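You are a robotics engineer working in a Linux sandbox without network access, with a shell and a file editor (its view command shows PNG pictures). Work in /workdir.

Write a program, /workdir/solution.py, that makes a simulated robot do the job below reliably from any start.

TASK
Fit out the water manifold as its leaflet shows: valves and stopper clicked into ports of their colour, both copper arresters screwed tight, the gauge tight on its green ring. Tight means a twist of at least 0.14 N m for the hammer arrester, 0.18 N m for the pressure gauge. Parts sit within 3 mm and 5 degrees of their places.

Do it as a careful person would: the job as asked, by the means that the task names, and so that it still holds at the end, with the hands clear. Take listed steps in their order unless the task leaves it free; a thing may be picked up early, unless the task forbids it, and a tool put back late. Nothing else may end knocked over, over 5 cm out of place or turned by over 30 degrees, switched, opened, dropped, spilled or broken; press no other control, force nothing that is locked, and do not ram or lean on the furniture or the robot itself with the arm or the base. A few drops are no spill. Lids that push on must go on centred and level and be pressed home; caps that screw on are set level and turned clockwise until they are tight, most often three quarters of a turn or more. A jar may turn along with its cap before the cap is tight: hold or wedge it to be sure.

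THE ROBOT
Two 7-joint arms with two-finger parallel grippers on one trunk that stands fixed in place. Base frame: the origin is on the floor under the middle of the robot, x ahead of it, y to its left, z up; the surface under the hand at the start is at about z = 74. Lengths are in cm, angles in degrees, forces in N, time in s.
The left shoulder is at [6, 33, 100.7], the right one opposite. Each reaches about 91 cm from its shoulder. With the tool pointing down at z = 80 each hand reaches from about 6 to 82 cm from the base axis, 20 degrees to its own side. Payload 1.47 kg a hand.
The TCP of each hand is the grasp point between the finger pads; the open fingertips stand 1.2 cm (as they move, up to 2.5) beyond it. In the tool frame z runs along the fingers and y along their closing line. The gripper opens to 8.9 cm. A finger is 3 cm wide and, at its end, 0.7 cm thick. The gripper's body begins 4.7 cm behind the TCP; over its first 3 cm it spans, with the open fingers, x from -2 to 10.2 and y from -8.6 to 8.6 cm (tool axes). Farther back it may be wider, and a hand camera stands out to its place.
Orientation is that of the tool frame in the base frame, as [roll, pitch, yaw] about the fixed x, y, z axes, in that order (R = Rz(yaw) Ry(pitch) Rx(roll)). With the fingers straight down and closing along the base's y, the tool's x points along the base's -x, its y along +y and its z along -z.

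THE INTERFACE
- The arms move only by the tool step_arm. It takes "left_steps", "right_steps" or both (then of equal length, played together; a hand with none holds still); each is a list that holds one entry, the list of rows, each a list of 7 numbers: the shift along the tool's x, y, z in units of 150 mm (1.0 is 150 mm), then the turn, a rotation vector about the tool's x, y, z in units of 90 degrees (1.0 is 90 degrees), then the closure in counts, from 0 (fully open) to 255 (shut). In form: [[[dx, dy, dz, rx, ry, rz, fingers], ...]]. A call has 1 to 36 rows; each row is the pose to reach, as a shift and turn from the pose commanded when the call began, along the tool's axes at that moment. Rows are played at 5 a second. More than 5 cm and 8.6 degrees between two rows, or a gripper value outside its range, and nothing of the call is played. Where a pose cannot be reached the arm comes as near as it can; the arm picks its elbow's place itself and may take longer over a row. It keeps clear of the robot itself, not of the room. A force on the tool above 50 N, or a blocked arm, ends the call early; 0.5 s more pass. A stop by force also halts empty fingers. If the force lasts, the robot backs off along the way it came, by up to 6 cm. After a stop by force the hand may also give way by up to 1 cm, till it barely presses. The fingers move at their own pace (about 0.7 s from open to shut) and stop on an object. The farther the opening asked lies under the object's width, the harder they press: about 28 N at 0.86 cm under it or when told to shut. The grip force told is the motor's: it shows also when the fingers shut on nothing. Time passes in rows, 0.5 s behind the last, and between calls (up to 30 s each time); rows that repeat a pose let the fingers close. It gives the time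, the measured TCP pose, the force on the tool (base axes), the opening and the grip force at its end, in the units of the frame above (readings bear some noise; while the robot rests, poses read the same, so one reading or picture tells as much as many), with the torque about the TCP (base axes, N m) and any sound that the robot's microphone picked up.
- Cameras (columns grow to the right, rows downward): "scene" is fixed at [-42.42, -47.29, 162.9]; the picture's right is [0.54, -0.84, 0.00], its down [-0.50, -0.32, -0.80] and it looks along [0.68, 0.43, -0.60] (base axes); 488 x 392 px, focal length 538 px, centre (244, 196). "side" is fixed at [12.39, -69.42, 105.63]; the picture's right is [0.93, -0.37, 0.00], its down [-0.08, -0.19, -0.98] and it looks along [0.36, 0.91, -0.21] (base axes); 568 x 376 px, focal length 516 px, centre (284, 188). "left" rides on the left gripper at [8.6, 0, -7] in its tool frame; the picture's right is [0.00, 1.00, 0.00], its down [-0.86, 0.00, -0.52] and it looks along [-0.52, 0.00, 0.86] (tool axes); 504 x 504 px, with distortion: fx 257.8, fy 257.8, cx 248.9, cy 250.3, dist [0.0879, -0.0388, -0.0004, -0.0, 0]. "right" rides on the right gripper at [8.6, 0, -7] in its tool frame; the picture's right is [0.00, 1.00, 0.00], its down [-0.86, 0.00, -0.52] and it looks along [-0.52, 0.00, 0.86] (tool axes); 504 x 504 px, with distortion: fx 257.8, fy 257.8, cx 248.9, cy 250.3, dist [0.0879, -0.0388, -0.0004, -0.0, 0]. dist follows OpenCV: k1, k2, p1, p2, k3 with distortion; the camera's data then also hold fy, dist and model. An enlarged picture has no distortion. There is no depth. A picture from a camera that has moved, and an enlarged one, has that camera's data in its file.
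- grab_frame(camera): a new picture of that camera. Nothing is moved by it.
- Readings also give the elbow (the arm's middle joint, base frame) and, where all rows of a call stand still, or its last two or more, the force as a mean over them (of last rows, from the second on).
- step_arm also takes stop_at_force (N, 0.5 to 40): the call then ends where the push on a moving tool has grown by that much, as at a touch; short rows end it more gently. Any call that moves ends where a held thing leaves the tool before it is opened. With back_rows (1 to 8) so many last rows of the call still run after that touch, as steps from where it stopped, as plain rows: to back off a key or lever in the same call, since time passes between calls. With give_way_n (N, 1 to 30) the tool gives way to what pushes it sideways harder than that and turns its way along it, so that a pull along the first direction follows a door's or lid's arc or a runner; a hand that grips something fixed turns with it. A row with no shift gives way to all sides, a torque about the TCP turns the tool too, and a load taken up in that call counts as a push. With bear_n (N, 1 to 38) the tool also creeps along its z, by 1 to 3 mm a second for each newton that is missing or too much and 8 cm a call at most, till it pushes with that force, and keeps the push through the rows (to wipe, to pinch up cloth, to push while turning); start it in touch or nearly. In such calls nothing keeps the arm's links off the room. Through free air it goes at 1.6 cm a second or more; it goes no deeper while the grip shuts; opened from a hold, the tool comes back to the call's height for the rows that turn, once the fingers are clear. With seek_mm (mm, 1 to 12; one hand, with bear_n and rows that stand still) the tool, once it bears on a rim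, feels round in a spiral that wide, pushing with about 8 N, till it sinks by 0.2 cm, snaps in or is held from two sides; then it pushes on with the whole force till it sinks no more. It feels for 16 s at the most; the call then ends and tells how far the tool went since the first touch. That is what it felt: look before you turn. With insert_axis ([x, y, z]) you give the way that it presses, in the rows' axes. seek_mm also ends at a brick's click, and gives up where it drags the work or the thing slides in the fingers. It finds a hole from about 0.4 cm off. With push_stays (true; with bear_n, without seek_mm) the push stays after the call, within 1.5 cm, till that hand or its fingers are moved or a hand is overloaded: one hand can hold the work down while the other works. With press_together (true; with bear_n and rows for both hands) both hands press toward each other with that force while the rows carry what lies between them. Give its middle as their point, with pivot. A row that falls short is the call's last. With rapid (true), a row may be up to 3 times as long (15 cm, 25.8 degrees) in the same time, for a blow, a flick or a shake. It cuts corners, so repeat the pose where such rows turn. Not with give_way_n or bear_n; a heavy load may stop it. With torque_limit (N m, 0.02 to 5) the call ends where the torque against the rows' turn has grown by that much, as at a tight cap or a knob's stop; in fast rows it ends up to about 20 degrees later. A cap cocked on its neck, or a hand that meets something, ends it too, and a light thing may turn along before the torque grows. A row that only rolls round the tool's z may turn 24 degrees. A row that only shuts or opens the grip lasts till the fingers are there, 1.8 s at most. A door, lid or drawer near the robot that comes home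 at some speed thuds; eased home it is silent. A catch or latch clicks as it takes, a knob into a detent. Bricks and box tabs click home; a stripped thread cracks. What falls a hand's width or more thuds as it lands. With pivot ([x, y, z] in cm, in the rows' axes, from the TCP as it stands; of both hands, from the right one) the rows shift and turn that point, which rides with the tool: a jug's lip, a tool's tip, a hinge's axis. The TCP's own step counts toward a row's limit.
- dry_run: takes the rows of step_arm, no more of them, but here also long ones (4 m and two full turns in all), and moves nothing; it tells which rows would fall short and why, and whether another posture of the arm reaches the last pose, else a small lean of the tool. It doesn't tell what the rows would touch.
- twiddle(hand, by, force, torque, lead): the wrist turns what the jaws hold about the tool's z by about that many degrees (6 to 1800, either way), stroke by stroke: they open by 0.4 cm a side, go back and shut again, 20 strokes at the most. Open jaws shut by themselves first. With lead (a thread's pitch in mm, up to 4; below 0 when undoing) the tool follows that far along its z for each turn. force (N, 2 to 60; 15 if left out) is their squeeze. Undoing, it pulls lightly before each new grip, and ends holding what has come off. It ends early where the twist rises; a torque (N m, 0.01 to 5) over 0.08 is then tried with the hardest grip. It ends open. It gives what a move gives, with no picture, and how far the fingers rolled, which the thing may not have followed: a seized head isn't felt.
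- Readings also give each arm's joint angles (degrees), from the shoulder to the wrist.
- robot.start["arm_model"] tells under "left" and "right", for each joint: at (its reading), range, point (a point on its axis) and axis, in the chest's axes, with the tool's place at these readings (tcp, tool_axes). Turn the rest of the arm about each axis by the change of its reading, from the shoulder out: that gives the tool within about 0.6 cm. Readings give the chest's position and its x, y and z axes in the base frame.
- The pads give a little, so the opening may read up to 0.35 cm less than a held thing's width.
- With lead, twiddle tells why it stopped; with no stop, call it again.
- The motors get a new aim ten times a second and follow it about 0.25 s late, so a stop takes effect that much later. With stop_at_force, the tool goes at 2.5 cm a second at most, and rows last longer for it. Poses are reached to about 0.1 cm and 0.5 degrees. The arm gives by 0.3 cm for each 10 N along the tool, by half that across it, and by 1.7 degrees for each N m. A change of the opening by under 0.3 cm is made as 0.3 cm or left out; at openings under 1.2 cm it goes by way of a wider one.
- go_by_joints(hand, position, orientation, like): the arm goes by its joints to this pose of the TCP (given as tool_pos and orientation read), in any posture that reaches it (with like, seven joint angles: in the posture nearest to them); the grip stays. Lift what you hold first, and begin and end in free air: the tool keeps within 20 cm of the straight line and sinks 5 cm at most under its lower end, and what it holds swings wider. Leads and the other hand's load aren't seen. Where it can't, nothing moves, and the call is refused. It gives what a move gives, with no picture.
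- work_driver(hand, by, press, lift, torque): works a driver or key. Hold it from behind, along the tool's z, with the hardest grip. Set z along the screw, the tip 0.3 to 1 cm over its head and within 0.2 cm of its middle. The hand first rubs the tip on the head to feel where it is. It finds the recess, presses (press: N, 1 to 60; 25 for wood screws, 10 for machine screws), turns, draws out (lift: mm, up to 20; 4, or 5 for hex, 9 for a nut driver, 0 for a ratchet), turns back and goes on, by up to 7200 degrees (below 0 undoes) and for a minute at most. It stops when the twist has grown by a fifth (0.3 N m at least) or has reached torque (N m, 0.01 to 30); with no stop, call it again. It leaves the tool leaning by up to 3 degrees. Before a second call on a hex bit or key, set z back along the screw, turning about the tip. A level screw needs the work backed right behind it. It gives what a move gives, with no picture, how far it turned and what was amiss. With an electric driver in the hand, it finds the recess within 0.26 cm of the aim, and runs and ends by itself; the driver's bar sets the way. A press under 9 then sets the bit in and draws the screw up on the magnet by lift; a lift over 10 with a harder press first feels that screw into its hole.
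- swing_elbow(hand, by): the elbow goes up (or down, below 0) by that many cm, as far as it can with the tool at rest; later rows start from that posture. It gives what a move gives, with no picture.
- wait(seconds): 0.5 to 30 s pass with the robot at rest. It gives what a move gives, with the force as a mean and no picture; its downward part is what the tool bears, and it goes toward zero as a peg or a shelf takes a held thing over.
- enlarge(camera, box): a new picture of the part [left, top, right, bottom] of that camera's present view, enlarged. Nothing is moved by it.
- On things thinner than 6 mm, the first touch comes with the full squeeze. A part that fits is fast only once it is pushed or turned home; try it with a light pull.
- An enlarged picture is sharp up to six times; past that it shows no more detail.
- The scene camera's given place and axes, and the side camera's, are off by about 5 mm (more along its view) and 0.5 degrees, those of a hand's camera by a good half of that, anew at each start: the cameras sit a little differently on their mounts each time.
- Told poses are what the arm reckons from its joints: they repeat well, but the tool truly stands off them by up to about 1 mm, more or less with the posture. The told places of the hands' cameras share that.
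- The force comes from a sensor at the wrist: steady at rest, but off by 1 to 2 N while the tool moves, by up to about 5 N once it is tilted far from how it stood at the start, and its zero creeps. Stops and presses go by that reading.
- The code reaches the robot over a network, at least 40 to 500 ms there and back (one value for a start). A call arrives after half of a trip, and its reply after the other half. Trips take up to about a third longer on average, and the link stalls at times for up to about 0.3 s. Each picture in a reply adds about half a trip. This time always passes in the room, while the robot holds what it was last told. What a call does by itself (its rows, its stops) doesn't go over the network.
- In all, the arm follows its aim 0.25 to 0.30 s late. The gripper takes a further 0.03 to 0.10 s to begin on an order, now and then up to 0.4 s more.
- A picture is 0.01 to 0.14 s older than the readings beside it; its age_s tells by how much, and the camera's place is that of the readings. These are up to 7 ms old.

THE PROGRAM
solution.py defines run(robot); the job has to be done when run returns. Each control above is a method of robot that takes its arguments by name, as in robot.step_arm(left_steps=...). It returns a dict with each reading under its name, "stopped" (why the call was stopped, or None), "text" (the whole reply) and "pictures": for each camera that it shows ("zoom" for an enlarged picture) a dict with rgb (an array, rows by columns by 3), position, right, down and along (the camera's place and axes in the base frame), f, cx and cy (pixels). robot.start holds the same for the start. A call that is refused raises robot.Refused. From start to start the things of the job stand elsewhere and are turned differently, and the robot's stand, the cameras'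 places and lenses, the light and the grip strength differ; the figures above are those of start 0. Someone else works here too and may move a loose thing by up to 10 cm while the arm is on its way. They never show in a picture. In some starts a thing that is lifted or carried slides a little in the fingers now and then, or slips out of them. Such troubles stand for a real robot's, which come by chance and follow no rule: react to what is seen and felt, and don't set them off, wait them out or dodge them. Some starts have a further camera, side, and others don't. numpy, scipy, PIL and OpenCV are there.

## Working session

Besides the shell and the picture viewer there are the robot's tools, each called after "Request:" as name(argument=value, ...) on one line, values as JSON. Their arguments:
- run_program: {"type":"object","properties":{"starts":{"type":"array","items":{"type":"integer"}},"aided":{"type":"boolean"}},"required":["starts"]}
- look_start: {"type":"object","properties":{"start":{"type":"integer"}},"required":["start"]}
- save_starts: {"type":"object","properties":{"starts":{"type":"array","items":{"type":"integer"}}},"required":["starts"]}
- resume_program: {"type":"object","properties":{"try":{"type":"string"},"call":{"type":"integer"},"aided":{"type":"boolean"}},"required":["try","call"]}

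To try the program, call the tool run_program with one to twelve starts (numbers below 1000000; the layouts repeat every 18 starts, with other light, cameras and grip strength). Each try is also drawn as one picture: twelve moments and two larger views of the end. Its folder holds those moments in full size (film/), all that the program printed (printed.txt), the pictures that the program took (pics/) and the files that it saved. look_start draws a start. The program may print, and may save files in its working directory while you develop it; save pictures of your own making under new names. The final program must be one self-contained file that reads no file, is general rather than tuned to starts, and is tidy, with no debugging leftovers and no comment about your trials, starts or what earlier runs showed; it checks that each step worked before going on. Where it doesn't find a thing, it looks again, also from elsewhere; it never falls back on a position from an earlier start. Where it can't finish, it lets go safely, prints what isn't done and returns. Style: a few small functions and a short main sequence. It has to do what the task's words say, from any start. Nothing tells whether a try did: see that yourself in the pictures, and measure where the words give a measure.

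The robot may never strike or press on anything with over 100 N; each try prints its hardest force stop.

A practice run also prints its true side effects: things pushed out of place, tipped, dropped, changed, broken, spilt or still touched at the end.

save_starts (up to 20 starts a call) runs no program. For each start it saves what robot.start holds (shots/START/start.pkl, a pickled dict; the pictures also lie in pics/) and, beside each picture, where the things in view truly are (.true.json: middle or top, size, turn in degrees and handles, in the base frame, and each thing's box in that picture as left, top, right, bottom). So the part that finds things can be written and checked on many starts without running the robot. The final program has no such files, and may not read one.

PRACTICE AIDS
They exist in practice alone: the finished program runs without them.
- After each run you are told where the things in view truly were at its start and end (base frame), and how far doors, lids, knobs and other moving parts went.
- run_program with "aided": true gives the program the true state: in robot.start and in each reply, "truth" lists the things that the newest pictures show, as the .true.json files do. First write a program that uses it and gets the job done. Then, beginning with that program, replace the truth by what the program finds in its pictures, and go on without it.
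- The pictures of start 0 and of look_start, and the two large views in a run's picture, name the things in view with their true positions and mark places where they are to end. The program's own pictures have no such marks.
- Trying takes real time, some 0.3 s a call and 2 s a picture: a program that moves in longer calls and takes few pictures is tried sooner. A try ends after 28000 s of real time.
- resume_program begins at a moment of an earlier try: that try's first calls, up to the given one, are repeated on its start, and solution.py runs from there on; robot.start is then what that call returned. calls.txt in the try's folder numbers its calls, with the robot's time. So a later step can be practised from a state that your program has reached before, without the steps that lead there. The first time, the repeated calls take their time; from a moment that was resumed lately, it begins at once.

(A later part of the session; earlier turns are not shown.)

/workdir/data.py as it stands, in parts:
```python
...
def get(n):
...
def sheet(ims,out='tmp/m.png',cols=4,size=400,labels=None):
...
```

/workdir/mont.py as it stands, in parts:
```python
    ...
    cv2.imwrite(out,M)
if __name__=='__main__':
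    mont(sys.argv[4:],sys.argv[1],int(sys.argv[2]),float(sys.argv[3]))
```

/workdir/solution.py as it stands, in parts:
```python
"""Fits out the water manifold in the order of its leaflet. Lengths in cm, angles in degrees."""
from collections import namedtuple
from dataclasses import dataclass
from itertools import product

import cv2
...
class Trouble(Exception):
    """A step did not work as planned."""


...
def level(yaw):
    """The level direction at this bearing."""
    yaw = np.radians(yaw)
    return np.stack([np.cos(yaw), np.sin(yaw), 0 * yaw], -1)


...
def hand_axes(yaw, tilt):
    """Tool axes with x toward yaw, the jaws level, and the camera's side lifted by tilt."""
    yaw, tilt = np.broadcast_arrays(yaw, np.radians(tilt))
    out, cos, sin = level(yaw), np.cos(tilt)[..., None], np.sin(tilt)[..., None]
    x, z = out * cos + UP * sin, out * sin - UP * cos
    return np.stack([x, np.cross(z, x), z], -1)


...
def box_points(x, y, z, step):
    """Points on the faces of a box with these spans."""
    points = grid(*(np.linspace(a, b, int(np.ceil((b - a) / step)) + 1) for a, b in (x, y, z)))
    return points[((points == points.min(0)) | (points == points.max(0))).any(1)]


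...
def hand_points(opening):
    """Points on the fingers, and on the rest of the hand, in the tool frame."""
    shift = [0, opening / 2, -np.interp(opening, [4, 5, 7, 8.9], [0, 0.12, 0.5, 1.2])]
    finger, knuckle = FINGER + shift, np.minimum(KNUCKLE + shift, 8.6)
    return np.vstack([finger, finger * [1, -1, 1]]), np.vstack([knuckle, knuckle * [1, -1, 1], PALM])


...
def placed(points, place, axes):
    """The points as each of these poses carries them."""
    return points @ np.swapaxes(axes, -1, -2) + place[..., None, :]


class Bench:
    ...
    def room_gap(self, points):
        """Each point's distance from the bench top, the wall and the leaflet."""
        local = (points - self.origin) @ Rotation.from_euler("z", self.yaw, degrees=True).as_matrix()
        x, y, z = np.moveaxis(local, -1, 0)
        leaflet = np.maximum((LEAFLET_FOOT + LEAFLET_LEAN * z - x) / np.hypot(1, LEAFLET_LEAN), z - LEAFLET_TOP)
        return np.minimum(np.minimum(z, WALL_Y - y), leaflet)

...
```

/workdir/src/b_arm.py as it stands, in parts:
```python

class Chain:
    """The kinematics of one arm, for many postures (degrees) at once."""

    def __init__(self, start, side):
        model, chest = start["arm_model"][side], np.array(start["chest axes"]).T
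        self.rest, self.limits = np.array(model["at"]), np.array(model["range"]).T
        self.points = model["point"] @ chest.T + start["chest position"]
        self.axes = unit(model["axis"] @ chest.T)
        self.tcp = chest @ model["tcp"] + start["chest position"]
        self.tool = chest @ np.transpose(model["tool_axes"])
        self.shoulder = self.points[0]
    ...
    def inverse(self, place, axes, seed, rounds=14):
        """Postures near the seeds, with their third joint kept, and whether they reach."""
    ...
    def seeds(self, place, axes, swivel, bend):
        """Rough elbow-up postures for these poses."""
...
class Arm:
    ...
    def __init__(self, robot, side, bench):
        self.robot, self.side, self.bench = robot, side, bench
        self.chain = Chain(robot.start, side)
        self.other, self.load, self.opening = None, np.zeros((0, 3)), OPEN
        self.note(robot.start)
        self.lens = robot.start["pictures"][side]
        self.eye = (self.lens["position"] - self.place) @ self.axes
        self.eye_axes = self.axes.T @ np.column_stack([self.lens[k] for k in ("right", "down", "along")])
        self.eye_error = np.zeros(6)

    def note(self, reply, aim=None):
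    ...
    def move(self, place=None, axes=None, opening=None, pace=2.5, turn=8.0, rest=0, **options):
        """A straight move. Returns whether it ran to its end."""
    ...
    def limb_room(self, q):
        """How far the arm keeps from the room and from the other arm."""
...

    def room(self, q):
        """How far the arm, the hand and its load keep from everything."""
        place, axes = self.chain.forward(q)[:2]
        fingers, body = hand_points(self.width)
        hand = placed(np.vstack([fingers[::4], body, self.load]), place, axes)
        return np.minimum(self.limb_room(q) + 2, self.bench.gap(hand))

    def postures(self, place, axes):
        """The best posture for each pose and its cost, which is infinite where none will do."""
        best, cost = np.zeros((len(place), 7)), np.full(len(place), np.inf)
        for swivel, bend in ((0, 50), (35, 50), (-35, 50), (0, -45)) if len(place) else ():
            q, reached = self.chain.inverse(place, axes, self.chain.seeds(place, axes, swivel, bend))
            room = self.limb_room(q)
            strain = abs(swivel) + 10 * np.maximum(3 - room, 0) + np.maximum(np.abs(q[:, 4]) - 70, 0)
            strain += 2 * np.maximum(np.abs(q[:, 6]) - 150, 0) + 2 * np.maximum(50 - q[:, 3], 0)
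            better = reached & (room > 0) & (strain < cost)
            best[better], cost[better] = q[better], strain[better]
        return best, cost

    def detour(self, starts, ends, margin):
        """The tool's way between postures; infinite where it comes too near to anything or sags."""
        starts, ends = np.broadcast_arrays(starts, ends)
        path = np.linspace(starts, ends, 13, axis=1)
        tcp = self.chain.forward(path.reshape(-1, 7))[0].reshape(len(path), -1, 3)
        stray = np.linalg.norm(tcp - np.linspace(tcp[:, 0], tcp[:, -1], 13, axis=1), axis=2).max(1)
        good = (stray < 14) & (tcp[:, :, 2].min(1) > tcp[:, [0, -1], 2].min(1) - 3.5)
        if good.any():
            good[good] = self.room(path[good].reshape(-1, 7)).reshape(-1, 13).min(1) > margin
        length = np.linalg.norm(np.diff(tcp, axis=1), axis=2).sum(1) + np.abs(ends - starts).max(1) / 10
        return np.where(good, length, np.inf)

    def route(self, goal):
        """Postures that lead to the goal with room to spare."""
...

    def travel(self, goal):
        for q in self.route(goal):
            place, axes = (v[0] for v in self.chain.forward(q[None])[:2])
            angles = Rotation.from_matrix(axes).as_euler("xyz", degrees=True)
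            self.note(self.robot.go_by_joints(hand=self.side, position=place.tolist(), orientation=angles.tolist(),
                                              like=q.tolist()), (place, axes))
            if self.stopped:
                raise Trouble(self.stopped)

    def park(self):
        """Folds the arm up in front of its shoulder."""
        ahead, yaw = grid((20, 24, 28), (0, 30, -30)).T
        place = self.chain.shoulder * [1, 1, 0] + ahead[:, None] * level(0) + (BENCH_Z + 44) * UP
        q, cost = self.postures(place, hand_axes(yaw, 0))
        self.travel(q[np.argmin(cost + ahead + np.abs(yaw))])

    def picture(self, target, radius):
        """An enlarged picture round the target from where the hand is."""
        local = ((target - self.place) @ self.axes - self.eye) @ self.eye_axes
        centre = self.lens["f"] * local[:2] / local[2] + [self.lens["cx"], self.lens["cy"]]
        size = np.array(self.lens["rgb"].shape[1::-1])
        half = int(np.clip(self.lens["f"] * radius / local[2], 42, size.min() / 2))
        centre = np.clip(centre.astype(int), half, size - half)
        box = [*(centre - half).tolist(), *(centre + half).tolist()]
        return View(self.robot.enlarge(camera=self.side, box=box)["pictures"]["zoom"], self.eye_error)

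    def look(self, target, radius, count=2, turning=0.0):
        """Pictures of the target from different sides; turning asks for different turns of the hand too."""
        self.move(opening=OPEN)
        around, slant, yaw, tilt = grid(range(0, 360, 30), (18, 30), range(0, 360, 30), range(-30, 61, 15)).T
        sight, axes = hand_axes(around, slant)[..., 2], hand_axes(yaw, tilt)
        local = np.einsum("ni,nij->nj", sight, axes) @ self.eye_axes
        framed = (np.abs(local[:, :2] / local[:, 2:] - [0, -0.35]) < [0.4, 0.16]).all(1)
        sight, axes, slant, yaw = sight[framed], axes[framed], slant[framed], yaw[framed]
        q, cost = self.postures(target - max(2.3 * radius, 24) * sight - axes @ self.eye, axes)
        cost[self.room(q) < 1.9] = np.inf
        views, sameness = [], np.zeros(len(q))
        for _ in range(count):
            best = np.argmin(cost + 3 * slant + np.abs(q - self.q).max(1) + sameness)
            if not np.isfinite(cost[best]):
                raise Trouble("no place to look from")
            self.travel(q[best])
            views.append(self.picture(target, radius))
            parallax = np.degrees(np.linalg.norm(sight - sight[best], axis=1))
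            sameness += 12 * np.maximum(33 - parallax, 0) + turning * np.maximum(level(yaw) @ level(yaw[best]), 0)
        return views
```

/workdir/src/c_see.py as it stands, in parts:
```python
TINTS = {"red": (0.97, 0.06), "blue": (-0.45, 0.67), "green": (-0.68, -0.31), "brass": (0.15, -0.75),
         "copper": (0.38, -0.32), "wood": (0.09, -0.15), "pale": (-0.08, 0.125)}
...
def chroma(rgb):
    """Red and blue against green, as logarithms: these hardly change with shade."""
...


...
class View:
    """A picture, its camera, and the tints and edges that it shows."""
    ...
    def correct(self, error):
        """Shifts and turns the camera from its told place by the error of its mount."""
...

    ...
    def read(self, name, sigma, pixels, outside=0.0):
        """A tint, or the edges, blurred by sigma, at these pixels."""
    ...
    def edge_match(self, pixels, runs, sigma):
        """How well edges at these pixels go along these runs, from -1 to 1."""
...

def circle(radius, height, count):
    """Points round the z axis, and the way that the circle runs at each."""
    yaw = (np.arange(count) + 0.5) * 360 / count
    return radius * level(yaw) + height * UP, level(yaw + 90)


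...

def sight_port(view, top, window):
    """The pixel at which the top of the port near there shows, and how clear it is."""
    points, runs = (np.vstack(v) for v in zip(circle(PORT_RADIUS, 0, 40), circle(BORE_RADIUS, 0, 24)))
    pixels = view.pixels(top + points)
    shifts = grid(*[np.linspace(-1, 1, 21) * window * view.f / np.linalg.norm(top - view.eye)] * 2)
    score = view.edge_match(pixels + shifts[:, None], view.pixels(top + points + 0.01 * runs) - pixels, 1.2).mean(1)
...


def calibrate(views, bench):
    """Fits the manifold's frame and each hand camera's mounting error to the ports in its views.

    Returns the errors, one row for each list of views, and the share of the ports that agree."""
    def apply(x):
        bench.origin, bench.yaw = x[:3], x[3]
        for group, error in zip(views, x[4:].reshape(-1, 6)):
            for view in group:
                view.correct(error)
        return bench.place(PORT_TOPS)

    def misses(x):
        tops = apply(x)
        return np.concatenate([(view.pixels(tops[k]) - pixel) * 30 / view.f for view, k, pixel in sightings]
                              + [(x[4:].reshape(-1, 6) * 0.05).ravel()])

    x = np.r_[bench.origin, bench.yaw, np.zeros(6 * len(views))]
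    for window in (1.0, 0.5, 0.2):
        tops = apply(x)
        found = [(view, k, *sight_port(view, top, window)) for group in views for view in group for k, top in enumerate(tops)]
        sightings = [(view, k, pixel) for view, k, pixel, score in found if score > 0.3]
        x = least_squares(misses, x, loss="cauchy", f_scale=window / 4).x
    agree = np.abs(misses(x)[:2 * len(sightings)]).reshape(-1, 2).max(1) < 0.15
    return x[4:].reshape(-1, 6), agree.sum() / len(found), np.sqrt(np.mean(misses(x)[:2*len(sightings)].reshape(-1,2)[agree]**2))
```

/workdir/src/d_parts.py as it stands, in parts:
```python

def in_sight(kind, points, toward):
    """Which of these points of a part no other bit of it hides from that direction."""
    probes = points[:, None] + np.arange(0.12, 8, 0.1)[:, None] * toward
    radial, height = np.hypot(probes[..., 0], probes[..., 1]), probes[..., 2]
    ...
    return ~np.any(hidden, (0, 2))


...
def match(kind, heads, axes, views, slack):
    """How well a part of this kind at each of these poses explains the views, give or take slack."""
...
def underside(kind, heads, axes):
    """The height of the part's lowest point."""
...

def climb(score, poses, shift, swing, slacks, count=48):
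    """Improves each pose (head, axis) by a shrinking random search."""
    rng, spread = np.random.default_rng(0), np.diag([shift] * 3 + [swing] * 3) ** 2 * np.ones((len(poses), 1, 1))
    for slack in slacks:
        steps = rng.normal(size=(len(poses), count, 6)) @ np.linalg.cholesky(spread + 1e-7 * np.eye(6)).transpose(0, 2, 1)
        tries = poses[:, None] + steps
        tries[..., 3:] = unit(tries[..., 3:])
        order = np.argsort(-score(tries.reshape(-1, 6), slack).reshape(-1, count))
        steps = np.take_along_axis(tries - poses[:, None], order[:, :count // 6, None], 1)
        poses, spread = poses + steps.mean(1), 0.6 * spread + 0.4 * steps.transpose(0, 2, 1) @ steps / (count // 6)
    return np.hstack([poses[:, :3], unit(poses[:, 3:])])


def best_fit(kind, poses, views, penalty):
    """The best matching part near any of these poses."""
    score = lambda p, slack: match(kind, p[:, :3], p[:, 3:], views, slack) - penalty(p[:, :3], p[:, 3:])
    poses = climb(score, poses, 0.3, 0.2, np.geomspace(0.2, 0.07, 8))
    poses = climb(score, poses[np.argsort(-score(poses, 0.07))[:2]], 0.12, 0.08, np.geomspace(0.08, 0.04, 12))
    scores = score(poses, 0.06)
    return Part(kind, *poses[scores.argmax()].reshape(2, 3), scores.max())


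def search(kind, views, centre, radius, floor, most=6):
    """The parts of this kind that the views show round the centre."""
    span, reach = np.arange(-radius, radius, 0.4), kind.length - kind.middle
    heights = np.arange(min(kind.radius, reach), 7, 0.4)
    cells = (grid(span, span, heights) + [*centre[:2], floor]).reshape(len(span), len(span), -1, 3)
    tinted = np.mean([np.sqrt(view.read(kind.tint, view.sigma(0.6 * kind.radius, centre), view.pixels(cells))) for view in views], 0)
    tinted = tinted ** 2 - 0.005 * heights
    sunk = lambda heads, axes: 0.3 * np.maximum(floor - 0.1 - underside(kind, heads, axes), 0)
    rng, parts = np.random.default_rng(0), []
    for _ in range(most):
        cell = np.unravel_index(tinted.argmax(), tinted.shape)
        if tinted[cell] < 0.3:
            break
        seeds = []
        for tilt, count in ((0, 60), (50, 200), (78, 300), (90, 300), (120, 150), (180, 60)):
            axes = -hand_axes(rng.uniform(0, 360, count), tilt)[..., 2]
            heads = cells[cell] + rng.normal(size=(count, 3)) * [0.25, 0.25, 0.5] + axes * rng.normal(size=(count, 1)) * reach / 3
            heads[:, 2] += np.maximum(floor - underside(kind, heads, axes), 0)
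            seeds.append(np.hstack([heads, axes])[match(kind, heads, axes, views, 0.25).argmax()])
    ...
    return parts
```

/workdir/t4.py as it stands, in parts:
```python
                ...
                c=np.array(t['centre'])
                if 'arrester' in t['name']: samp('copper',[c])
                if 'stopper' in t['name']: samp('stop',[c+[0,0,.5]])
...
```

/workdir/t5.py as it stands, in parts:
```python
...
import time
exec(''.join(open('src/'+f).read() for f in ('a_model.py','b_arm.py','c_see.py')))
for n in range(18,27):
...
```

View /workdir/tmp/m.png

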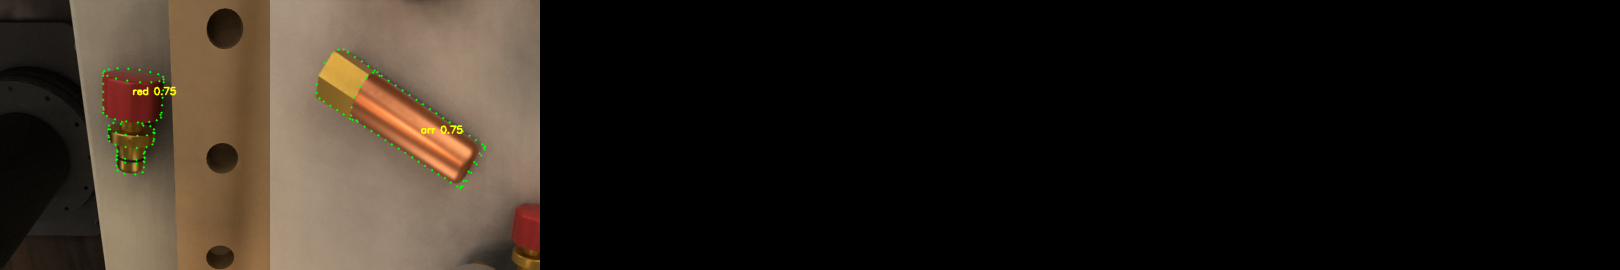

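```bash
cd /workdir/src
cat > a_model.py <<'EOF'
"""Fits out the water manifold in the order of its leaflet.

Lengths are in cm and angles in degrees. Places on the bench are given in the manifold's own frame: its
origin lies under the middle of the plate, x runs from the cold bar to the hot one, and z is up.
"""
from collections import Counter, namedtuple
from dataclasses import dataclass
from itertools import product

import cv2
import numpy as np
from scipy.optimize import least_squares
from scipy.spatial.transform import Rotation


class Trouble(Exception):
    """A step did not work as planned."""


# ---------------------------------------------------------------- geometry

UP = np.array([0.0, 0.0, 1.0])


def unit(v):
    return v / np.linalg.norm(v, axis=-1, keepdims=True)


def level(yaw):
    """The level direction at this bearing."""
    yaw = np.radians(yaw)
    return np.stack([np.cos(yaw), np.sin(yaw), 0 * yaw], -1)


def bearing(v):
    return np.degrees(np.arctan2(v[..., 1], v[..., 0]))


def turned(yaw):
    return Rotation.from_euler("z", yaw, degrees=True).as_matrix()


def hand_axes(yaw, tilt):
    """Tool axes with x toward yaw, the jaws level, and the camera's side lifted by tilt."""
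    yaw, tilt = np.broadcast_arrays(yaw, np.radians(tilt))
    out, cos, sin = level(yaw), np.cos(tilt)[..., None], np.sin(tilt)[..., None]
    x, z = out * cos + UP * sin, out * sin - UP * cos
    return np.stack([x, np.cross(z, x), z], -1)


def placed(points, place, axes):
    """The points as each of these poses carries them."""
    return points @ np.swapaxes(axes, -1, -2) + place[..., None, :]


def grid(*ranges):
    return np.stack(np.meshgrid(*ranges, indexing="ij"), -1).reshape(-1, len(ranges)).astype(float)


def box_points(x, y, z, step):
    """Points on the faces of a box with these spans."""
    points = grid(*(np.linspace(a, b, int(np.ceil((b - a) / step)) + 1) for a, b in (x, y, z)))
    return points[((points == points.min(0)) | (points == points.max(0))).any(1)]


def circle(radius, height, count):
    """Points round the z axis, and the way that the circle runs at each."""
    yaw = (np.arange(count) + 0.5) * 360 / count
    return radius * level(yaw) + height * UP, level(yaw + 90)


# ---------------------------------------------------------------- the hand

OPEN, FINGERTIP, PAD_HALF, LIMB_RADIUS = 8.88, 2.45, 1.55, 6.0
FINGER = np.vstack([box_points((-PAD_HALF, PAD_HALF), (0, 0.7), (-1.6, FINGERTIP), 0.7),
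                    box_points((-0.8, 0.8), (1.35, 1.35), (-1.6, 1.35), 0.8)])
KNUCKLE = np.array([[x, y, z] for x in (-1.8, 0, 1.8) for y, z in ((1.6, -2.3), (3.3, -4), (4.9, -5))])
PALM_AND_CAMERA = np.vstack([box_points((-2.4, 2.4), (-5.2, 5.2), (-4.7, -4.7), 2),
                             box_points((-3.8, 3.8), (-5.2, 5.2), (-15, -8.5), 3.5),
                             box_points((-5.5, -5.5), (-3, 3), (-12, -8.4), 2),
                             box_points((8, 10.8), (-1.3, 1.3), (-9.8, -6.5), 1.7),
                             box_points((5, 7), (-1.3, 1.3), (-11, -11), 2)])


def retraction(opening):
    """How far the fingertips draw back as the jaws open."""
    return np.interp(opening, [4, 5, 7, 8.9], [0, 0.12, 0.5, 1.2])


def hand_points(opening):
    """Points on the fingers, and on the rest of the hand, in the tool frame."""
    shift, mirror = [0, opening / 2, -retraction(opening)], [1, -1, 1]
    finger, knuckle = FINGER + shift, np.minimum(KNUCKLE + shift, 8.6)
    return np.vstack([finger, finger * mirror]), np.vstack([knuckle, knuckle * mirror, PALM_AND_CAMERA])


# ---------------------------------------------------------------- the parts

@dataclass(eq=False)
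class Kind:
    """A sort of part, as a stack of cylinders (radius, top, tint) from its tip up. The last one is its head."""
    name: str
    stack: list
    entry: float  # how far its tip goes from the first touch to its seat
    push: float  # N, to put it on
    twist: float = 0.0  # N m, to screw it tight
    bore: float = 0.0
    outlines: tuple = None

    def __post_init__(self):
        self.radius, self.length, self.tint = self.stack[-1]
        lows = [0] + [top for _, top, _ in self.stack]
        self.cylinders = [(radius, low, top, tint) for low, (radius, top, tint) in zip(lows, self.stack)]
        self.middle = (lows[-2] + self.length) / 2


def stem(tint):
    return [(0.7, 0.62, tint), (0.73, 0.82, None), (0.7, 1.58, tint)]


RED, BLUE = (Kind(f"{tint} valve", stem("brass") + [(1.12, 2.15, "brass"), (0.55, 2.88, "brass"), (1.4, 4.67, tint)],
                  entry=1.6, push=30) for tint in ("red", "blue"))
STOPPER = Kind("stopper", stem("pale") + [(1.22, 3.4, "pale")], entry=1.6, push=10)
RING = Kind("ring", [(1.33, 0.8, "green")], entry=1.55, push=5, bore=0.64)
ARRESTER = Kind("arrester", [(1.28, 1.75, "brass"), (1.24, 7.8, "copper")], entry=1.55, push=8, twist=0.19)
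GAUGE = Kind("gauge", [(1.25, 1.25, "brass"), (0.6, 2.35, "brass"), (2.17, 4.4, "pale")], entry=0.75, push=8, twist=0.25)


@dataclass(eq=False)
class Part:
    """A part somewhere: the middle of its head, and its axis from tip to head."""
    kind: Kind
    head: np.ndarray
    axis: np.ndarray
    score: float = 1.0

    def at(self, height):
        """The point of its axis that far from the tip."""
        return self.head + np.multiply.outer(np.subtract(height, self.kind.middle), self.axis)

    def moved(self, place, axes):
        return Part(self.kind, place + axes @ self.head, axes @ self.axis)

    def seen_from(self, place, axes):
        return Part(self.kind, (self.head - place) @ axes, self.axis @ axes)

    def hull(self):
        """Points round both of its ends."""
        corners = grid((-1, 1), (-1, 1), (-1, 1)) * self.kind.radius
        return np.vstack([end + corners - np.outer(corners @ self.axis, self.axis) for end in self.at([0, self.kind.length])])

    def solids(self):
        upright, lying = abs(self.axis[2]), np.hypot(*self.axis[:2])
        for radius, low, top, _ in self.kind.cylinders:
            half = (top - low) / 2
            yield Solid(self.at(low + half) + (half * upright + radius * lying) * UP, bearing(self.axis),
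                        (half * lying, radius * (1 - upright)), radius * upright, self)


# ---------------------------------------------------------------- the bench

Solid = namedtuple("Solid", "top yaw half rounding owner", defaults=[None])
BENCH_Z = 74.0
FRONT_X, WALL_Y = -28.0, 39.7
LEAFLET_X, LEAFLET_LEAN, LEAFLET_TOP = 9.5, 0.7, 26.5
BLOCK_HALF, BLOCK_TOP = (5.0, 11.2), 2.1
COLD, HOT, PORT_YS = -3.4, 3.4, (-2.25, 2.95, 8.15, 13.35)
PORT_RADIUS, BORE_RADIUS, PORT_TOP = 1.36, 0.72, 5.6
PORTS = grid((COLD, HOT), PORT_YS, [4.0])
STUDS = np.array([[COLD, -13.35, 4.6], [HOT, -8.05, 4.6], [COLD, -8.05, 4.6]])
PIPES = {"blue": grid([-7.3], PORT_YS, [2.4]), "red": grid([7.3], np.delete(PORT_YS, 1), [2.4])}
FIXTURES = ([((0, 0, 0.8), (8.4, 17.8), 0), ((COLD, -0.05, 4), (1.6, 15.55), 0), ((HOT, 2.6, 4), (1.6, 12.9), 0)]
            + [(screw, (0, 0), 0.5) for screw in grid((-7.3, 7.3), (-16.7, 16.7), [1.15])]
            + [((x, 16.5, 3.5), (1.15, 1), 0) for x in (COLD, HOT)]
            + [((0.92 * x, y, 3.15), (1.75, 0.75), 0) for pipes in PIPES.values() for x, y, _ in pipes]
            + [((x, y, PORT_TOP), (0, 0), 1.4) for x, y, _ in PORTS]
            + [((x, y, z + up), (0, 0), radius) for x, y, z in STUDS for up, radius in ((0, 1.35), (1.55, 0.55))])
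LEAFLET = ([(RED, port) for port in PORTS[[7, 6, 4]]] + [(STOPPER, PORTS[5])] + [(BLUE, port) for port in PORTS[3::-1]]
           + [(RING, STUDS[0]), (ARRESTER, STUDS[1]), (ARRESTER, STUDS[2]), (GAUGE, STUDS[0] + RING.length * UP)])


class Bench:
    """The manifold's frame, the parts, and all else that the arms must keep clear of."""

    def __init__(self):
        self.origin, self.yaw, self.block, self.columns = None, 0.0, [], []
        self.loose, self.fitted = [], []

    def place(self, local):
        return self.origin + local @ turned(self.yaw).T

    def local(self, points):
        return (points - self.origin) @ turned(self.yaw)

    def missing(self):
        """The kinds of which not all parts are accounted for."""
        return Counter(kind for kind, _ in LEAFLET) - Counter(part.kind for part in self.loose + self.fitted)

    def solids(self):
        tops = self.place(np.array([top for top, _, _ in FIXTURES]))
        fixtures = [Solid(top, self.yaw, half, rounding) for top, (_, half, rounding) in zip(tops, FIXTURES)]
        return fixtures + self.block + self.columns + [s for part in self.loose + self.fitted for s in part.solids()]

    def room_gap(self, points):
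        """Each point's distance from the bench top, the wall and the leaflet."""
        x, y, z = np.moveaxis(self.local(points), -1, 0)
        leaflet = np.maximum((LEAFLET_X + LEAFLET_LEAN * z - x) / np.hypot(1, LEAFLET_LEAN), z - LEAFLET_TOP)
        return np.minimum(np.minimum(z, WALL_Y - y), leaflet)

    def gap(self, points, skip=None, cap=2.0):
        """The least distance of each set of points from anything, up to cap. All things reach down to the bench.

        Left out are the part skip, and what stands in line with it."""
        flat = points.reshape(-1, 3)
        gaps = np.minimum(self.room_gap(flat), cap)
        x, y, z = np.ascontiguousarray(flat.T, np.float32)
        for top, yaw, half, rounding, owner in self.solids():
            if skip and (owner is skip or not any(half) and np.hypot(*(top - skip.head)[:2]) < 0.2):
                continue
            reach = np.hypot(*half) + rounding + cap
            near = np.flatnonzero((z < top[2] + cap) & (np.abs(x - top[0]) < reach) & (np.abs(y - top[1]) < reach))
            if len(near):
                offset = (flat[near] - top) @ turned(yaw)
                outside = np.abs(offset[:, :2]) - half
                beside = np.hypot(*np.maximum(outside, 0).T) + np.minimum(outside.max(1), 0) - rounding
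                gaps[near] = np.minimum(gaps[near], np.maximum(beside, offset[:, 2]))
        return gaps.reshape(points.shape[:-1]).min(-1)

    def hand_gap(self, place, axes, opening, skip=None):
        """The room round the hand at each pose; its body is given more than its fingers."""
        fingers, body = (self.gap(placed(points, place, axes), skip) for points in hand_points(opening))
        return np.minimum(fingers, body - 0.4)
EOF
python3 - <<'EOF'
s=open('b_arm.py').read()
s=s.replace('''

class Chain:''','''

# ---------------------------------------------------------------- the arms

class Chain:''')
s=s.replace('''        self.other, self.load, self.opening = None, np.zeros((0, 3)), OPEN
''','''        self.other, self.held, self.opening = None, None, OPEN
''')
s=s.replace('''        self.eye_error = np.zeros(6)
''','''        self.eye_error, self.bench_colour = np.zeros(6), None
''')
s=s.replace('''        hand = placed(np.vstack([fingers[::4], body, self.load]), place, axes)
''','''        hand = placed(np.vstack([fingers[::4], body] + ([self.held.hull()] if self.held else [])), place, axes)
''')
a=s.index('    def postures('); b=s.index('    def detour(')
s=s[:a]+'''    def postures(self, place, axes, lift=0.0):
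        """For each pose, the best posture at lift above it, and its cost: infinite where none will do."""
        best, cost = np.zeros((len(place), 7)), np.full(len(place), np.inf)
        for swivel, bend in ((0, 50), (35, 50), (-35, 50), (0, -45)) if len(place) else ():
            low, reached = self.chain.inverse(place, axes, self.chain.seeds(place, axes, swivel, bend))
            high, lifted = self.chain.inverse(place + lift * UP, axes, low, 6)
            room, worst = np.minimum(self.limb_room(low), self.limb_room(high)), np.maximum(np.abs(low), np.abs(high))
            strain = abs(swivel) + 10 * np.maximum(3 - room, 0) + np.maximum(worst[:, 4] - 70, 0)
            strain += 2 * np.maximum(worst[:, 6] - 150, 0) + 2 * np.maximum(50 - low[:, 3], 0)
            better = reached & lifted & (np.abs(high - low).max(1) < 50) & (room > 0) & (strain < cost)
            best[better], cost[better] = high[better], strain[better]
        return best, cost

'''+s[b:]
s=s.replace('''    def travel(self, goal):
        for q in self.route(goal):''','''    def travel(self, goal):
        for q in self.route(goal) if np.abs(goal - self.q).max() > 1 else ():''')
s=s.replace('''            if self.stopped:
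                raise Trouble(self.stopped)

''','''            self.check_hold()
            if self.stopped:
                raise Trouble(self.stopped)

    def check_hold(self):
        if self.held and self.width < 0.4:
            name, self.held = self.held.kind.name, None
            raise Trouble(f"the {name} slipped out of the fingers")

''')
s=s.replace('''["pictures"]["zoom"], self.eye_error)''','''["pictures"]["zoom"], self.bench_colour, self.eye_error)''')
s=s.replace('''        self.move(opening=OPEN)
        around''','''        if self.opening != OPEN:
            self.move(opening=OPEN)
        around''')
s=s.replace('''        self.travel(q[np.argmin(cost + ahead + np.abs(yaw))])
''','''        best = np.argmin(cost + ahead + np.abs(yaw))
        if np.isfinite(cost[best]) and np.linalg.norm(place - self.place, axis=1).min() > 1:
            self.travel(q[best])
''')
open('b_arm.py','w').write(s)

s=open('c_see.py').read()
s=s.replace('''

TINTS''','''

# ---------------------------------------------------------------- pictures

TINTS''',1)
a=s.index('def circle('); b=s.index('def sight_port(')
s=s[:a]+'''def climb(score, poses, shift, swing, slacks, count=48):
    """Improves each pose (a place and a direction) by a shrinking random search."""
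    rng, spread = np.random.default_rng(0), np.diag([shift] * 3 + [swing] * 3) ** 2 * np.ones((len(poses), 1, 1))
    for slack in slacks:
        steps = rng.normal(size=(len(poses), count, 6)) @ np.linalg.cholesky(spread + 1e-7 * np.eye(6)).transpose(0, 2, 1)
        tries = poses[:, None] + steps
        tries[..., 3:] = unit(tries[..., 3:])
        order = np.argsort(-score(tries.reshape(-1, 6), slack).reshape(-1, count))
        steps = np.take_along_axis(tries - poses[:, None], order[:, :count // 6, None], 1)
        poses, spread = poses + steps.mean(1), 0.6 * spread + 0.4 * steps.transpose(0, 2, 1) @ steps / (count // 6)
    return np.hstack([poses[:, :3], unit(poses[:, 3:])])


# ---------------------------------------------------------------- finding the manifold and the block

def find_pattern(views, pattern, floor):
    """Where on the bench a pattern of tinted spots shows best: its place, its bearing and its score."""
    plane = grid(np.arange(5, 100, 0.5), np.arange(-60, 65, 0.5), [floor]).reshape(190, 250, 3)
    seen = {}
    for tint, spots in pattern.items():
        reads = [view.read(tint, view.sigma(0.4, plane[90, 140]), view.pixels(plane + spots[0, 2] * UP)) for view in views]
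        seen[tint] = np.sqrt(np.sort(reads, 0)[-2:].mean(0))
    best = (None, 0, 0)
    for yaw in range(-180, 180, 2):
        score = np.mean([np.roll(seen[tint], np.round(-2 * spot[:2]).astype(int), (0, 1))
                         for tint, spots in pattern.items() for spot in spots @ turned(yaw).T], 0)
        if score.max() > best[2]:
            best = plane.reshape(-1, 3)[score.argmax()], yaw, score.max()
    return best


def find_manifold(views, bench):
    """Sets the bench's frame roughly from the pipes and studs. Returns whether they were seen."""
    origin, yaw, score = find_pattern(views, {**PIPES, "brass": STUDS + 0.3 * UP}, BENCH_Z)
    if score > 0.6:
        bench.origin, bench.yaw = origin, yaw
    return score > 0.6


def find_block(views, bench):
    """Finds the wooden block by its colour, and then exactly by the edges of its top."""
    (x, y), along = BLOCK_HALF, np.linspace(-0.95, 0.95, 24)
    spots = grid((0.7 - x, x - 0.7), np.linspace(0.7 - y, y - 0.7, 5), [BLOCK_TOP])
    place, yaw, score = find_pattern(views, {"wood": spots}, bench.origin[2])
    points = np.vstack([grid((-x, x), y * along, [0]), grid(x * along[::2], (-y, y), [0])])
    runs = np.repeat([[0, 0.01, 0], [0.01, 0, 0]], [48, 24], 0)

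    def outline(poses, slack):
        total, axes = -50 * np.abs(poses[:, 2] - bench.origin[2] - BLOCK_TOP) ** 2 - poses[:, 5] ** 2, turned(bearing(poses[:, 3:]))
        for view in views:
            pixels = view.pixels(placed(points, poses[:, :3], axes))
            ahead = view.pixels(placed(points + runs, poses[:, :3], axes))
            total = total + view.edge_match(pixels, ahead - pixels, view.sigma(slack, place)).mean(1)
        return total

    if score > 0.6:
        pose = climb(outline, np.r_[place + BLOCK_TOP * UP, level(yaw)][None], 0.3, 0.03, np.geomspace(0.3, 0.05, 16))[0]
        bench.block = [Solid(pose[:3], bearing(pose[3:]), BLOCK_HALF, 0)]


'''+s[b:]
a=s.index('def calibrate(')
s=s[:a]+'''def calibrate(views, bench):
    """Fits the manifold's frame, and the mounting error of each arm's camera, to the ports in that arm's views."""
    def apply(x):
        bench.origin[:2], bench.yaw = x[:2], x[2]
        for arm, error in zip(views, x[3:].reshape(-1, 6)):
            arm.eye_error = error
            for view in views[arm]:
                view.correct(error)
        return bench.place(PORTS * [1, 1, 0] + PORT_TOP * UP)

    def misses(x):
        tops = apply(x)
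        return np.concatenate([(view.pixels(tops[k]) - pixel) * 30 / view.f for view, k, pixel in sightings] + [0.05 * x[3:]])

    x = np.r_[bench.origin[:2], bench.yaw, np.zeros(6 * len(views))]
    for window in (1.0, 0.5, 0.2):
        found = [(view, k, *sight_port(view, top, window))
                 for k, top in enumerate(apply(x)) for group in views.values() for view in group]
        sightings = [(view, k, pixel) for view, k, pixel, score in found if score > 0.3]
        x = least_squares(misses, x, loss="cauchy", f_scale=window / 4).x
    if (np.abs(misses(x)[:2 * len(sightings)]).reshape(-1, 2).max(1) < 0.15).sum() < len(found) / 2:
        raise Trouble("the manifold's ports were not seen clearly")


def bench_colour(views, bench):
    """The colour of the bare bench round the manifold as these views show it."""
    spots = bench.place(np.vstack([grid((-10.5, 10.5), range(-20, 21, 4), [0]), grid(range(-8, 9, 4), (-20, 20), [0])]))
    samples = []
    for view in views:
        pixels = view.pixels(spots)
        columns, rows = pixels[((pixels > 0) & (pixels < view.rgb.shape[1::-1])).all(1)].astype(int).T
        samples.append(chroma(view.rgb)[rows, columns])
    return np.median(np.vstack(samples), 0)
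'''
open('c_see.py','w').write(s)

s=open('d_parts.py').read()
s=s.replace('''

def in_sight''','''

# ---------------------------------------------------------------- finding the parts

SURE = 0.6


def in_sight''',1)
a=s.index('def climb('); b=s.index('def best_fit(')
s=s[:a]+s[b:]
a=s.index('def search(')
s=s[:a]+'''def guesses(kind, views, spot, floor):
    """For each way that a part can stand or lie, the best of many poses with its head near the spot."""
    rng, poses = np.random.default_rng(0), []
    for tilt, count in ((0, 60), (50, 200), (78, 300), (90, 300), (120, 150), (180, 60)):
        axes = -hand_axes(rng.uniform(0, 360, count), tilt)[..., 2]
        slide = rng.normal(size=(count, 1)) * (kind.length - kind.middle) / 3
        heads = spot + rng.normal(size=(count, 3)) * [0.25, 0.25, 0.5] + axes * slide
        heads[:, 2] += np.maximum(floor - underside(kind, heads, axes), 0)
        scores = match(kind, heads, axes, views, 0.25)
        poses += [np.r_[heads[scores.argmax()], axes[scores.argmax()]]] * int(scores.max() > 0.4)
    return np.array(poses)


def search(kind, views, bench, centre, radius, thorough):
    """The loose parts of this kind that the views show round the centre."""
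    floor, span = bench.origin[2], np.arange(-radius, radius, 0.4)
    heights = np.arange(min(kind.radius, kind.length - kind.middle), 7, 0.4)
    cells = (grid(span, span, heights) + [*centre[:2], floor]).reshape(len(span) ** 2, -1, 3)
    sigma = views[0].sigma(0.6 * kind.radius, centre)
    tinted = np.mean([np.sqrt(view.read(kind.tint, sigma, view.pixels(cells))) for view in views], 0) ** 2 - 0.005 * heights
    cells, tinted = cells[np.arange(len(cells)), tinted.argmax(1)], tinted.max(1)
    x, y, _ = bench.local(cells).T
    tinted[(x < FRONT_X - 1) | (y > WALL_Y) | (x > LEAFLET_X + 8)] = 0
    if kind.tint == "pale" and not thorough:
        tinted[(np.abs(x) < 9) & (np.abs(y) < 18.5) | (x > LEAFLET_X)] = 0
    clear = lambda place, reach: tinted * (np.linalg.norm((cells - place)[:, :2], axis=1) > reach)
    for part in bench.fitted:
        tinted = clear(part.head, 1.5)

    def unsupported(heads, axes):
        over = underside(kind, heads, axes) - floor
        return 0.3 * np.maximum(-over, 0) + 0.12 * np.clip(over, 0, 0.5)

    parts = []
    for _ in range(20 if thorough else 8):
        if tinted.max() < 0.3:
            break
        spot = cells[tinted.argmax()]
        poses, tinted = guesses(kind, views, spot, floor), clear(spot, 1.5 * kind.radius)
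        part = best_fit(kind, poses, views, unsupported) if len(poses) else None
        if part and part.score > SURE - 0.05 * thorough:
            parts.append(part)
            for point in part.at(np.arange(0, kind.length, 0.5)):
                tinted = clear(point, kind.radius)
    return parts


def overlap(one, other):
    """Whether two parts would take up the same room."""
    a, b = (part.at(np.linspace(part.kind.middle, part.kind.length - 0.4, 4)) for part in (one, other))
    return np.linalg.norm(a[:, None] - b, axis=2).min() < 0.6 * min(one.kind.radius, other.kind.radius) + 0.4


def take_stock(views, bench, centre, radius, thorough=False):
    """Renews the list of loose parts from views that show the bench to this radius round the centre."""
    wanted = Counter(kind for kind, _ in LEAFLET) - Counter(part.kind for part in bench.fitted)
    seen = [part for kind in wanted for part in search(kind, views, bench, centre, radius, thorough)]
    known = [part for part in bench.loose if np.hypot(*(part.head - centre)[:2]) > radius - 3.5]
    bench.loose = []
    for part in sorted(seen, key=lambda part: -part.score) + known:
        if not any(overlap(part, other) for other in bench.loose + bench.fitted):
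            bench.loose.append(part)


def sight_again(arm, part):
    """The part as one more picture shows it, if it lies about where it was."""
    strayed = lambda heads, axes: 0.5 * np.abs(heads[:, 2] - part.head[2]) + np.abs(axes[:, 2] - part.axis[2])
    view = arm.picture(part.at(part.kind.length / 2), 5.5)
    return best_fit(part.kind, np.r_[part.head, part.axis][None], [view], strayed)


def sight_held(arm):
    """Measures how the part sits between the fingers."""
    held, jaws = arm.held.moved(arm.place, arm.axes), arm.axes[:, 1]
    swings = Rotation.from_rotvec(np.outer([0, 0, 0, 0, 0, 15, -15, 35, -35, 60, -60], jaws), degrees=True)
    shifts = np.zeros((len(swings), 3))
    shifts[1:5] = np.array([[0.6, 0, 0], [-0.6, 0, 0], [0, 0, 0.6], [0, 0, -0.6]]) @ arm.axes.T

    def strayed(heads, axes):
        sideways = np.abs((heads - held.head) @ jaws) + 2 * np.abs((axes - held.axis) @ jaws)
        return 0.15 * sideways + 0.03 * np.linalg.norm(heads - held.head, axis=1) + 0.1 * np.linalg.norm(axes - held.axis, axis=1)

    view = arm.picture(held.at(held.kind.length / 2), 2.5 + held.kind.length / 2)
    seen = best_fit(held.kind, np.hstack([held.head + shifts, swings.apply(held.axis)]), [view], strayed)
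    if seen.score > SURE - 0.1:
        arm.held = seen.seen_from(arm.place, arm.axes)
'''
open('d_parts.py','w').write(s)
EOF
cd ..; cat > t6.py <<'EOF'
from data import *
import time,sys
exec(''.join(open('src/'+f).read() for f in ('a_model.py','b_arm.py','c_see.py','d_parts.py')))
class A: pass
def setup(n):
    d=get(n); L=d['log']; b=Bench(); b.origin=d['origin'].copy()
    arms={h:A() for h in ('left','right')}
    V={arms[h]:[View(l['pic']) for l in L if l['tag']=='calib' and l['hand']==h] for h in arms}
    calibrate(V,b)
    for a in V: a.col=bench_colour(V[a],b)
    return d,b,arms
def draw(v,parts):
    im=v.rgb.copy()
    for p in parts:
        pts,runs,ew,*_=p.kind.outlines; t=unit(v.eye-p.head); s=unit(np.cross(p.axis,t)); F=np.stack([np.cross(s,p.axis),s,p.axis],-1)
        w=ew[int(round(np.degrees(np.arccos(p.axis@t))/5))]
        for u in v.pixels(p.head+pts[w>0]@F.T): cv2.circle(im,tuple(np.round(u).astype(int).tolist()),1,(0,255,0) if p.score>.5 else (255,0,255),-1)
        cv2.putText(im,f'{p.kind.name[:3]} {p.score:.2f}',tuple(v.pixels(p.head).astype(int).tolist()),0,.6,(255,255,0),2)
    return im
NAME={'valve cartridge':(RED,BLUE),'blanking stopper':(STOPPER,),'sealing ring':(RING,),'hammer arrester':(ARRESTER,),'pressure gauge':(GAUGE,)}
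mid=lambda p:p.at(p.kind.length/2)
if __name__=='__main__':
  ims=[]
  for n in map(int,sys.argv[1:]):
    d,b,arms=setup(n); L=[l for l in d['log'] if l['tag'][0]=='tile']; allv=[]; t0=time.time()
    for tag in dict.fromkeys((l['tag'],l['hand']) for l in L):
        g=[l for l in L if (l['tag'],l['hand'])==tag][:2]
        if len(g)<2: continue
        vs=[View(l['pic'],arms[l['hand']].col,arms[l['hand']].eye_error) for l in g]; allv+=vs
        take_stock(vs,b,b.place(np.array([*tag[0][1:],1.3])),11)
        for p in b.loose:
            if not hasattr(p,'v'): p.v=vs[0]
    t1=time.time(); find_block(allv,b)
    print(n,'t',round(t1-t0,1),round(time.time()-t1,1),'block',b.block and (b.block[0].top-d['origin'],b.block[0].yaw.round(1)),'missing',{k.name:v for k,v in b.missing().items()},sorted(round(float(p.score),2) for p in b.loose)[:4])
    for p in b.loose:
        e=min((mid(p)-t['centre'] for t in d['truth'] if p.kind in NAME.get(t['name'],())),key=np.linalg.norm)
        if np.abs(e).max()>.25: print('   ',p.kind.name,round(p.score,2),b.local(p.head),e); ims.append(draw(p.v,[p]))
    for t in d['truth']:
        if t['name'] in NAME and not any(np.linalg.norm(mid(p)-t['centre'])<1 for p in b.loose): print('    missed',t['name'],b.local(np.array(t['centre'])))
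  if ims: sheet(ims[:12],cols=4,size=400)
EOF
python3 t6.py 18 19 20 21 22 23 25 26
```

```text
18 t 13.5 0.4 block (array([-17.69,   8.86,   2.1 ]), np.float64(-179.7)) missing {'blue valve': 1} [0.63, 0.64, 0.65, 0.65]
    arrester 0.65 [ 1.26 26.11  2.59] [-0.09 -0.37  1.05]
    stopper 0.63 [-15.5   -7.76   2.62] [-12.78 -39.74   0.66]
    missed blanking stopper [-2.41 31.94  1.2 ]
    missed valve cartridge [-27.16  14.6    1.4 ]
19 t 11.0 0.3 block (array([-17.68,   9.01,   2.08]), np.float64(-179.8)) missing {'red valve': 2, 'stopper': 1} [0.62, 0.63, 0.64, 0.66]
    missed valve cartridge [-16.35  22.76   1.3 ]
    missed blanking stopper [-6.06 31.76  1.2 ]
    missed valve cartridge [-9.85 14.66  1.5 ]
20 t 13.2 0.4 block (array([-17.73,   8.91,   2.12]), np.float64(0.1)) missing {'blue valve': 1, 'gauge': 1} [0.61, 0.64, 0.64, 0.68]
    stopper 0.64 [-11.19 -29.04   2.62] [ 15.63 -41.16   0.7 ]
    missed valve cartridge [-7.9  15.82  2.2 ]
    missed pressure gauge [-11.72 -28.18   2.2 ]
21 t 13.0 0.3 block (array([-17.71,   8.91,   2.09]), np.float64(-0.0)) missing {'red valve': 1} [0.61, 0.64, 0.64, 0.65]
    arrester 0.64 [ -0.86 -22.14   2.76] [-0.23 -0.56  1.18]
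    stopper 0.61 [-19.54 -22.76   2.61] [-7.73 -1.79  0.74]
    missed valve cartridge [-10.47  13.18   1.4 ]
22 t 12.0 0.3 block (array([-17.71,   8.8 ,   2.11]), np.float64(-0.1)) missing {} [0.64, 0.64, 0.64, 0.66]
23 t 13.1 0.5 block (array([-17.67,   8.88,   2.11]), np.float64(0.1)) missing {} [0.6, 0.62, 0.66, 0.68]
    blue valve 0.6 [-7.29 -6.06  3.94] [-0.06 -0.7  -0.55]
25 t 11.4 0.3 block (array([-17.68,   8.83,   2.1 ]), np.float64(0.1)) missing {'red valve': 1} [0.63, 0.66, 0.66, 0.67]
    missed valve cartridge [-10.87  16.96   1.4 ]
26 t 13.1 0.3 block (array([-17.69,   8.95,   2.11]), np.float64(0.1)) missing {'stopper': 1, 'blue valve': 1} [0.67, 0.69, 0.72, 0.72]
    missed blanking stopper [-8.89 29.61  1.2 ]
    missed valve cartridge [-10.27  -2.08   1.3 ]
```

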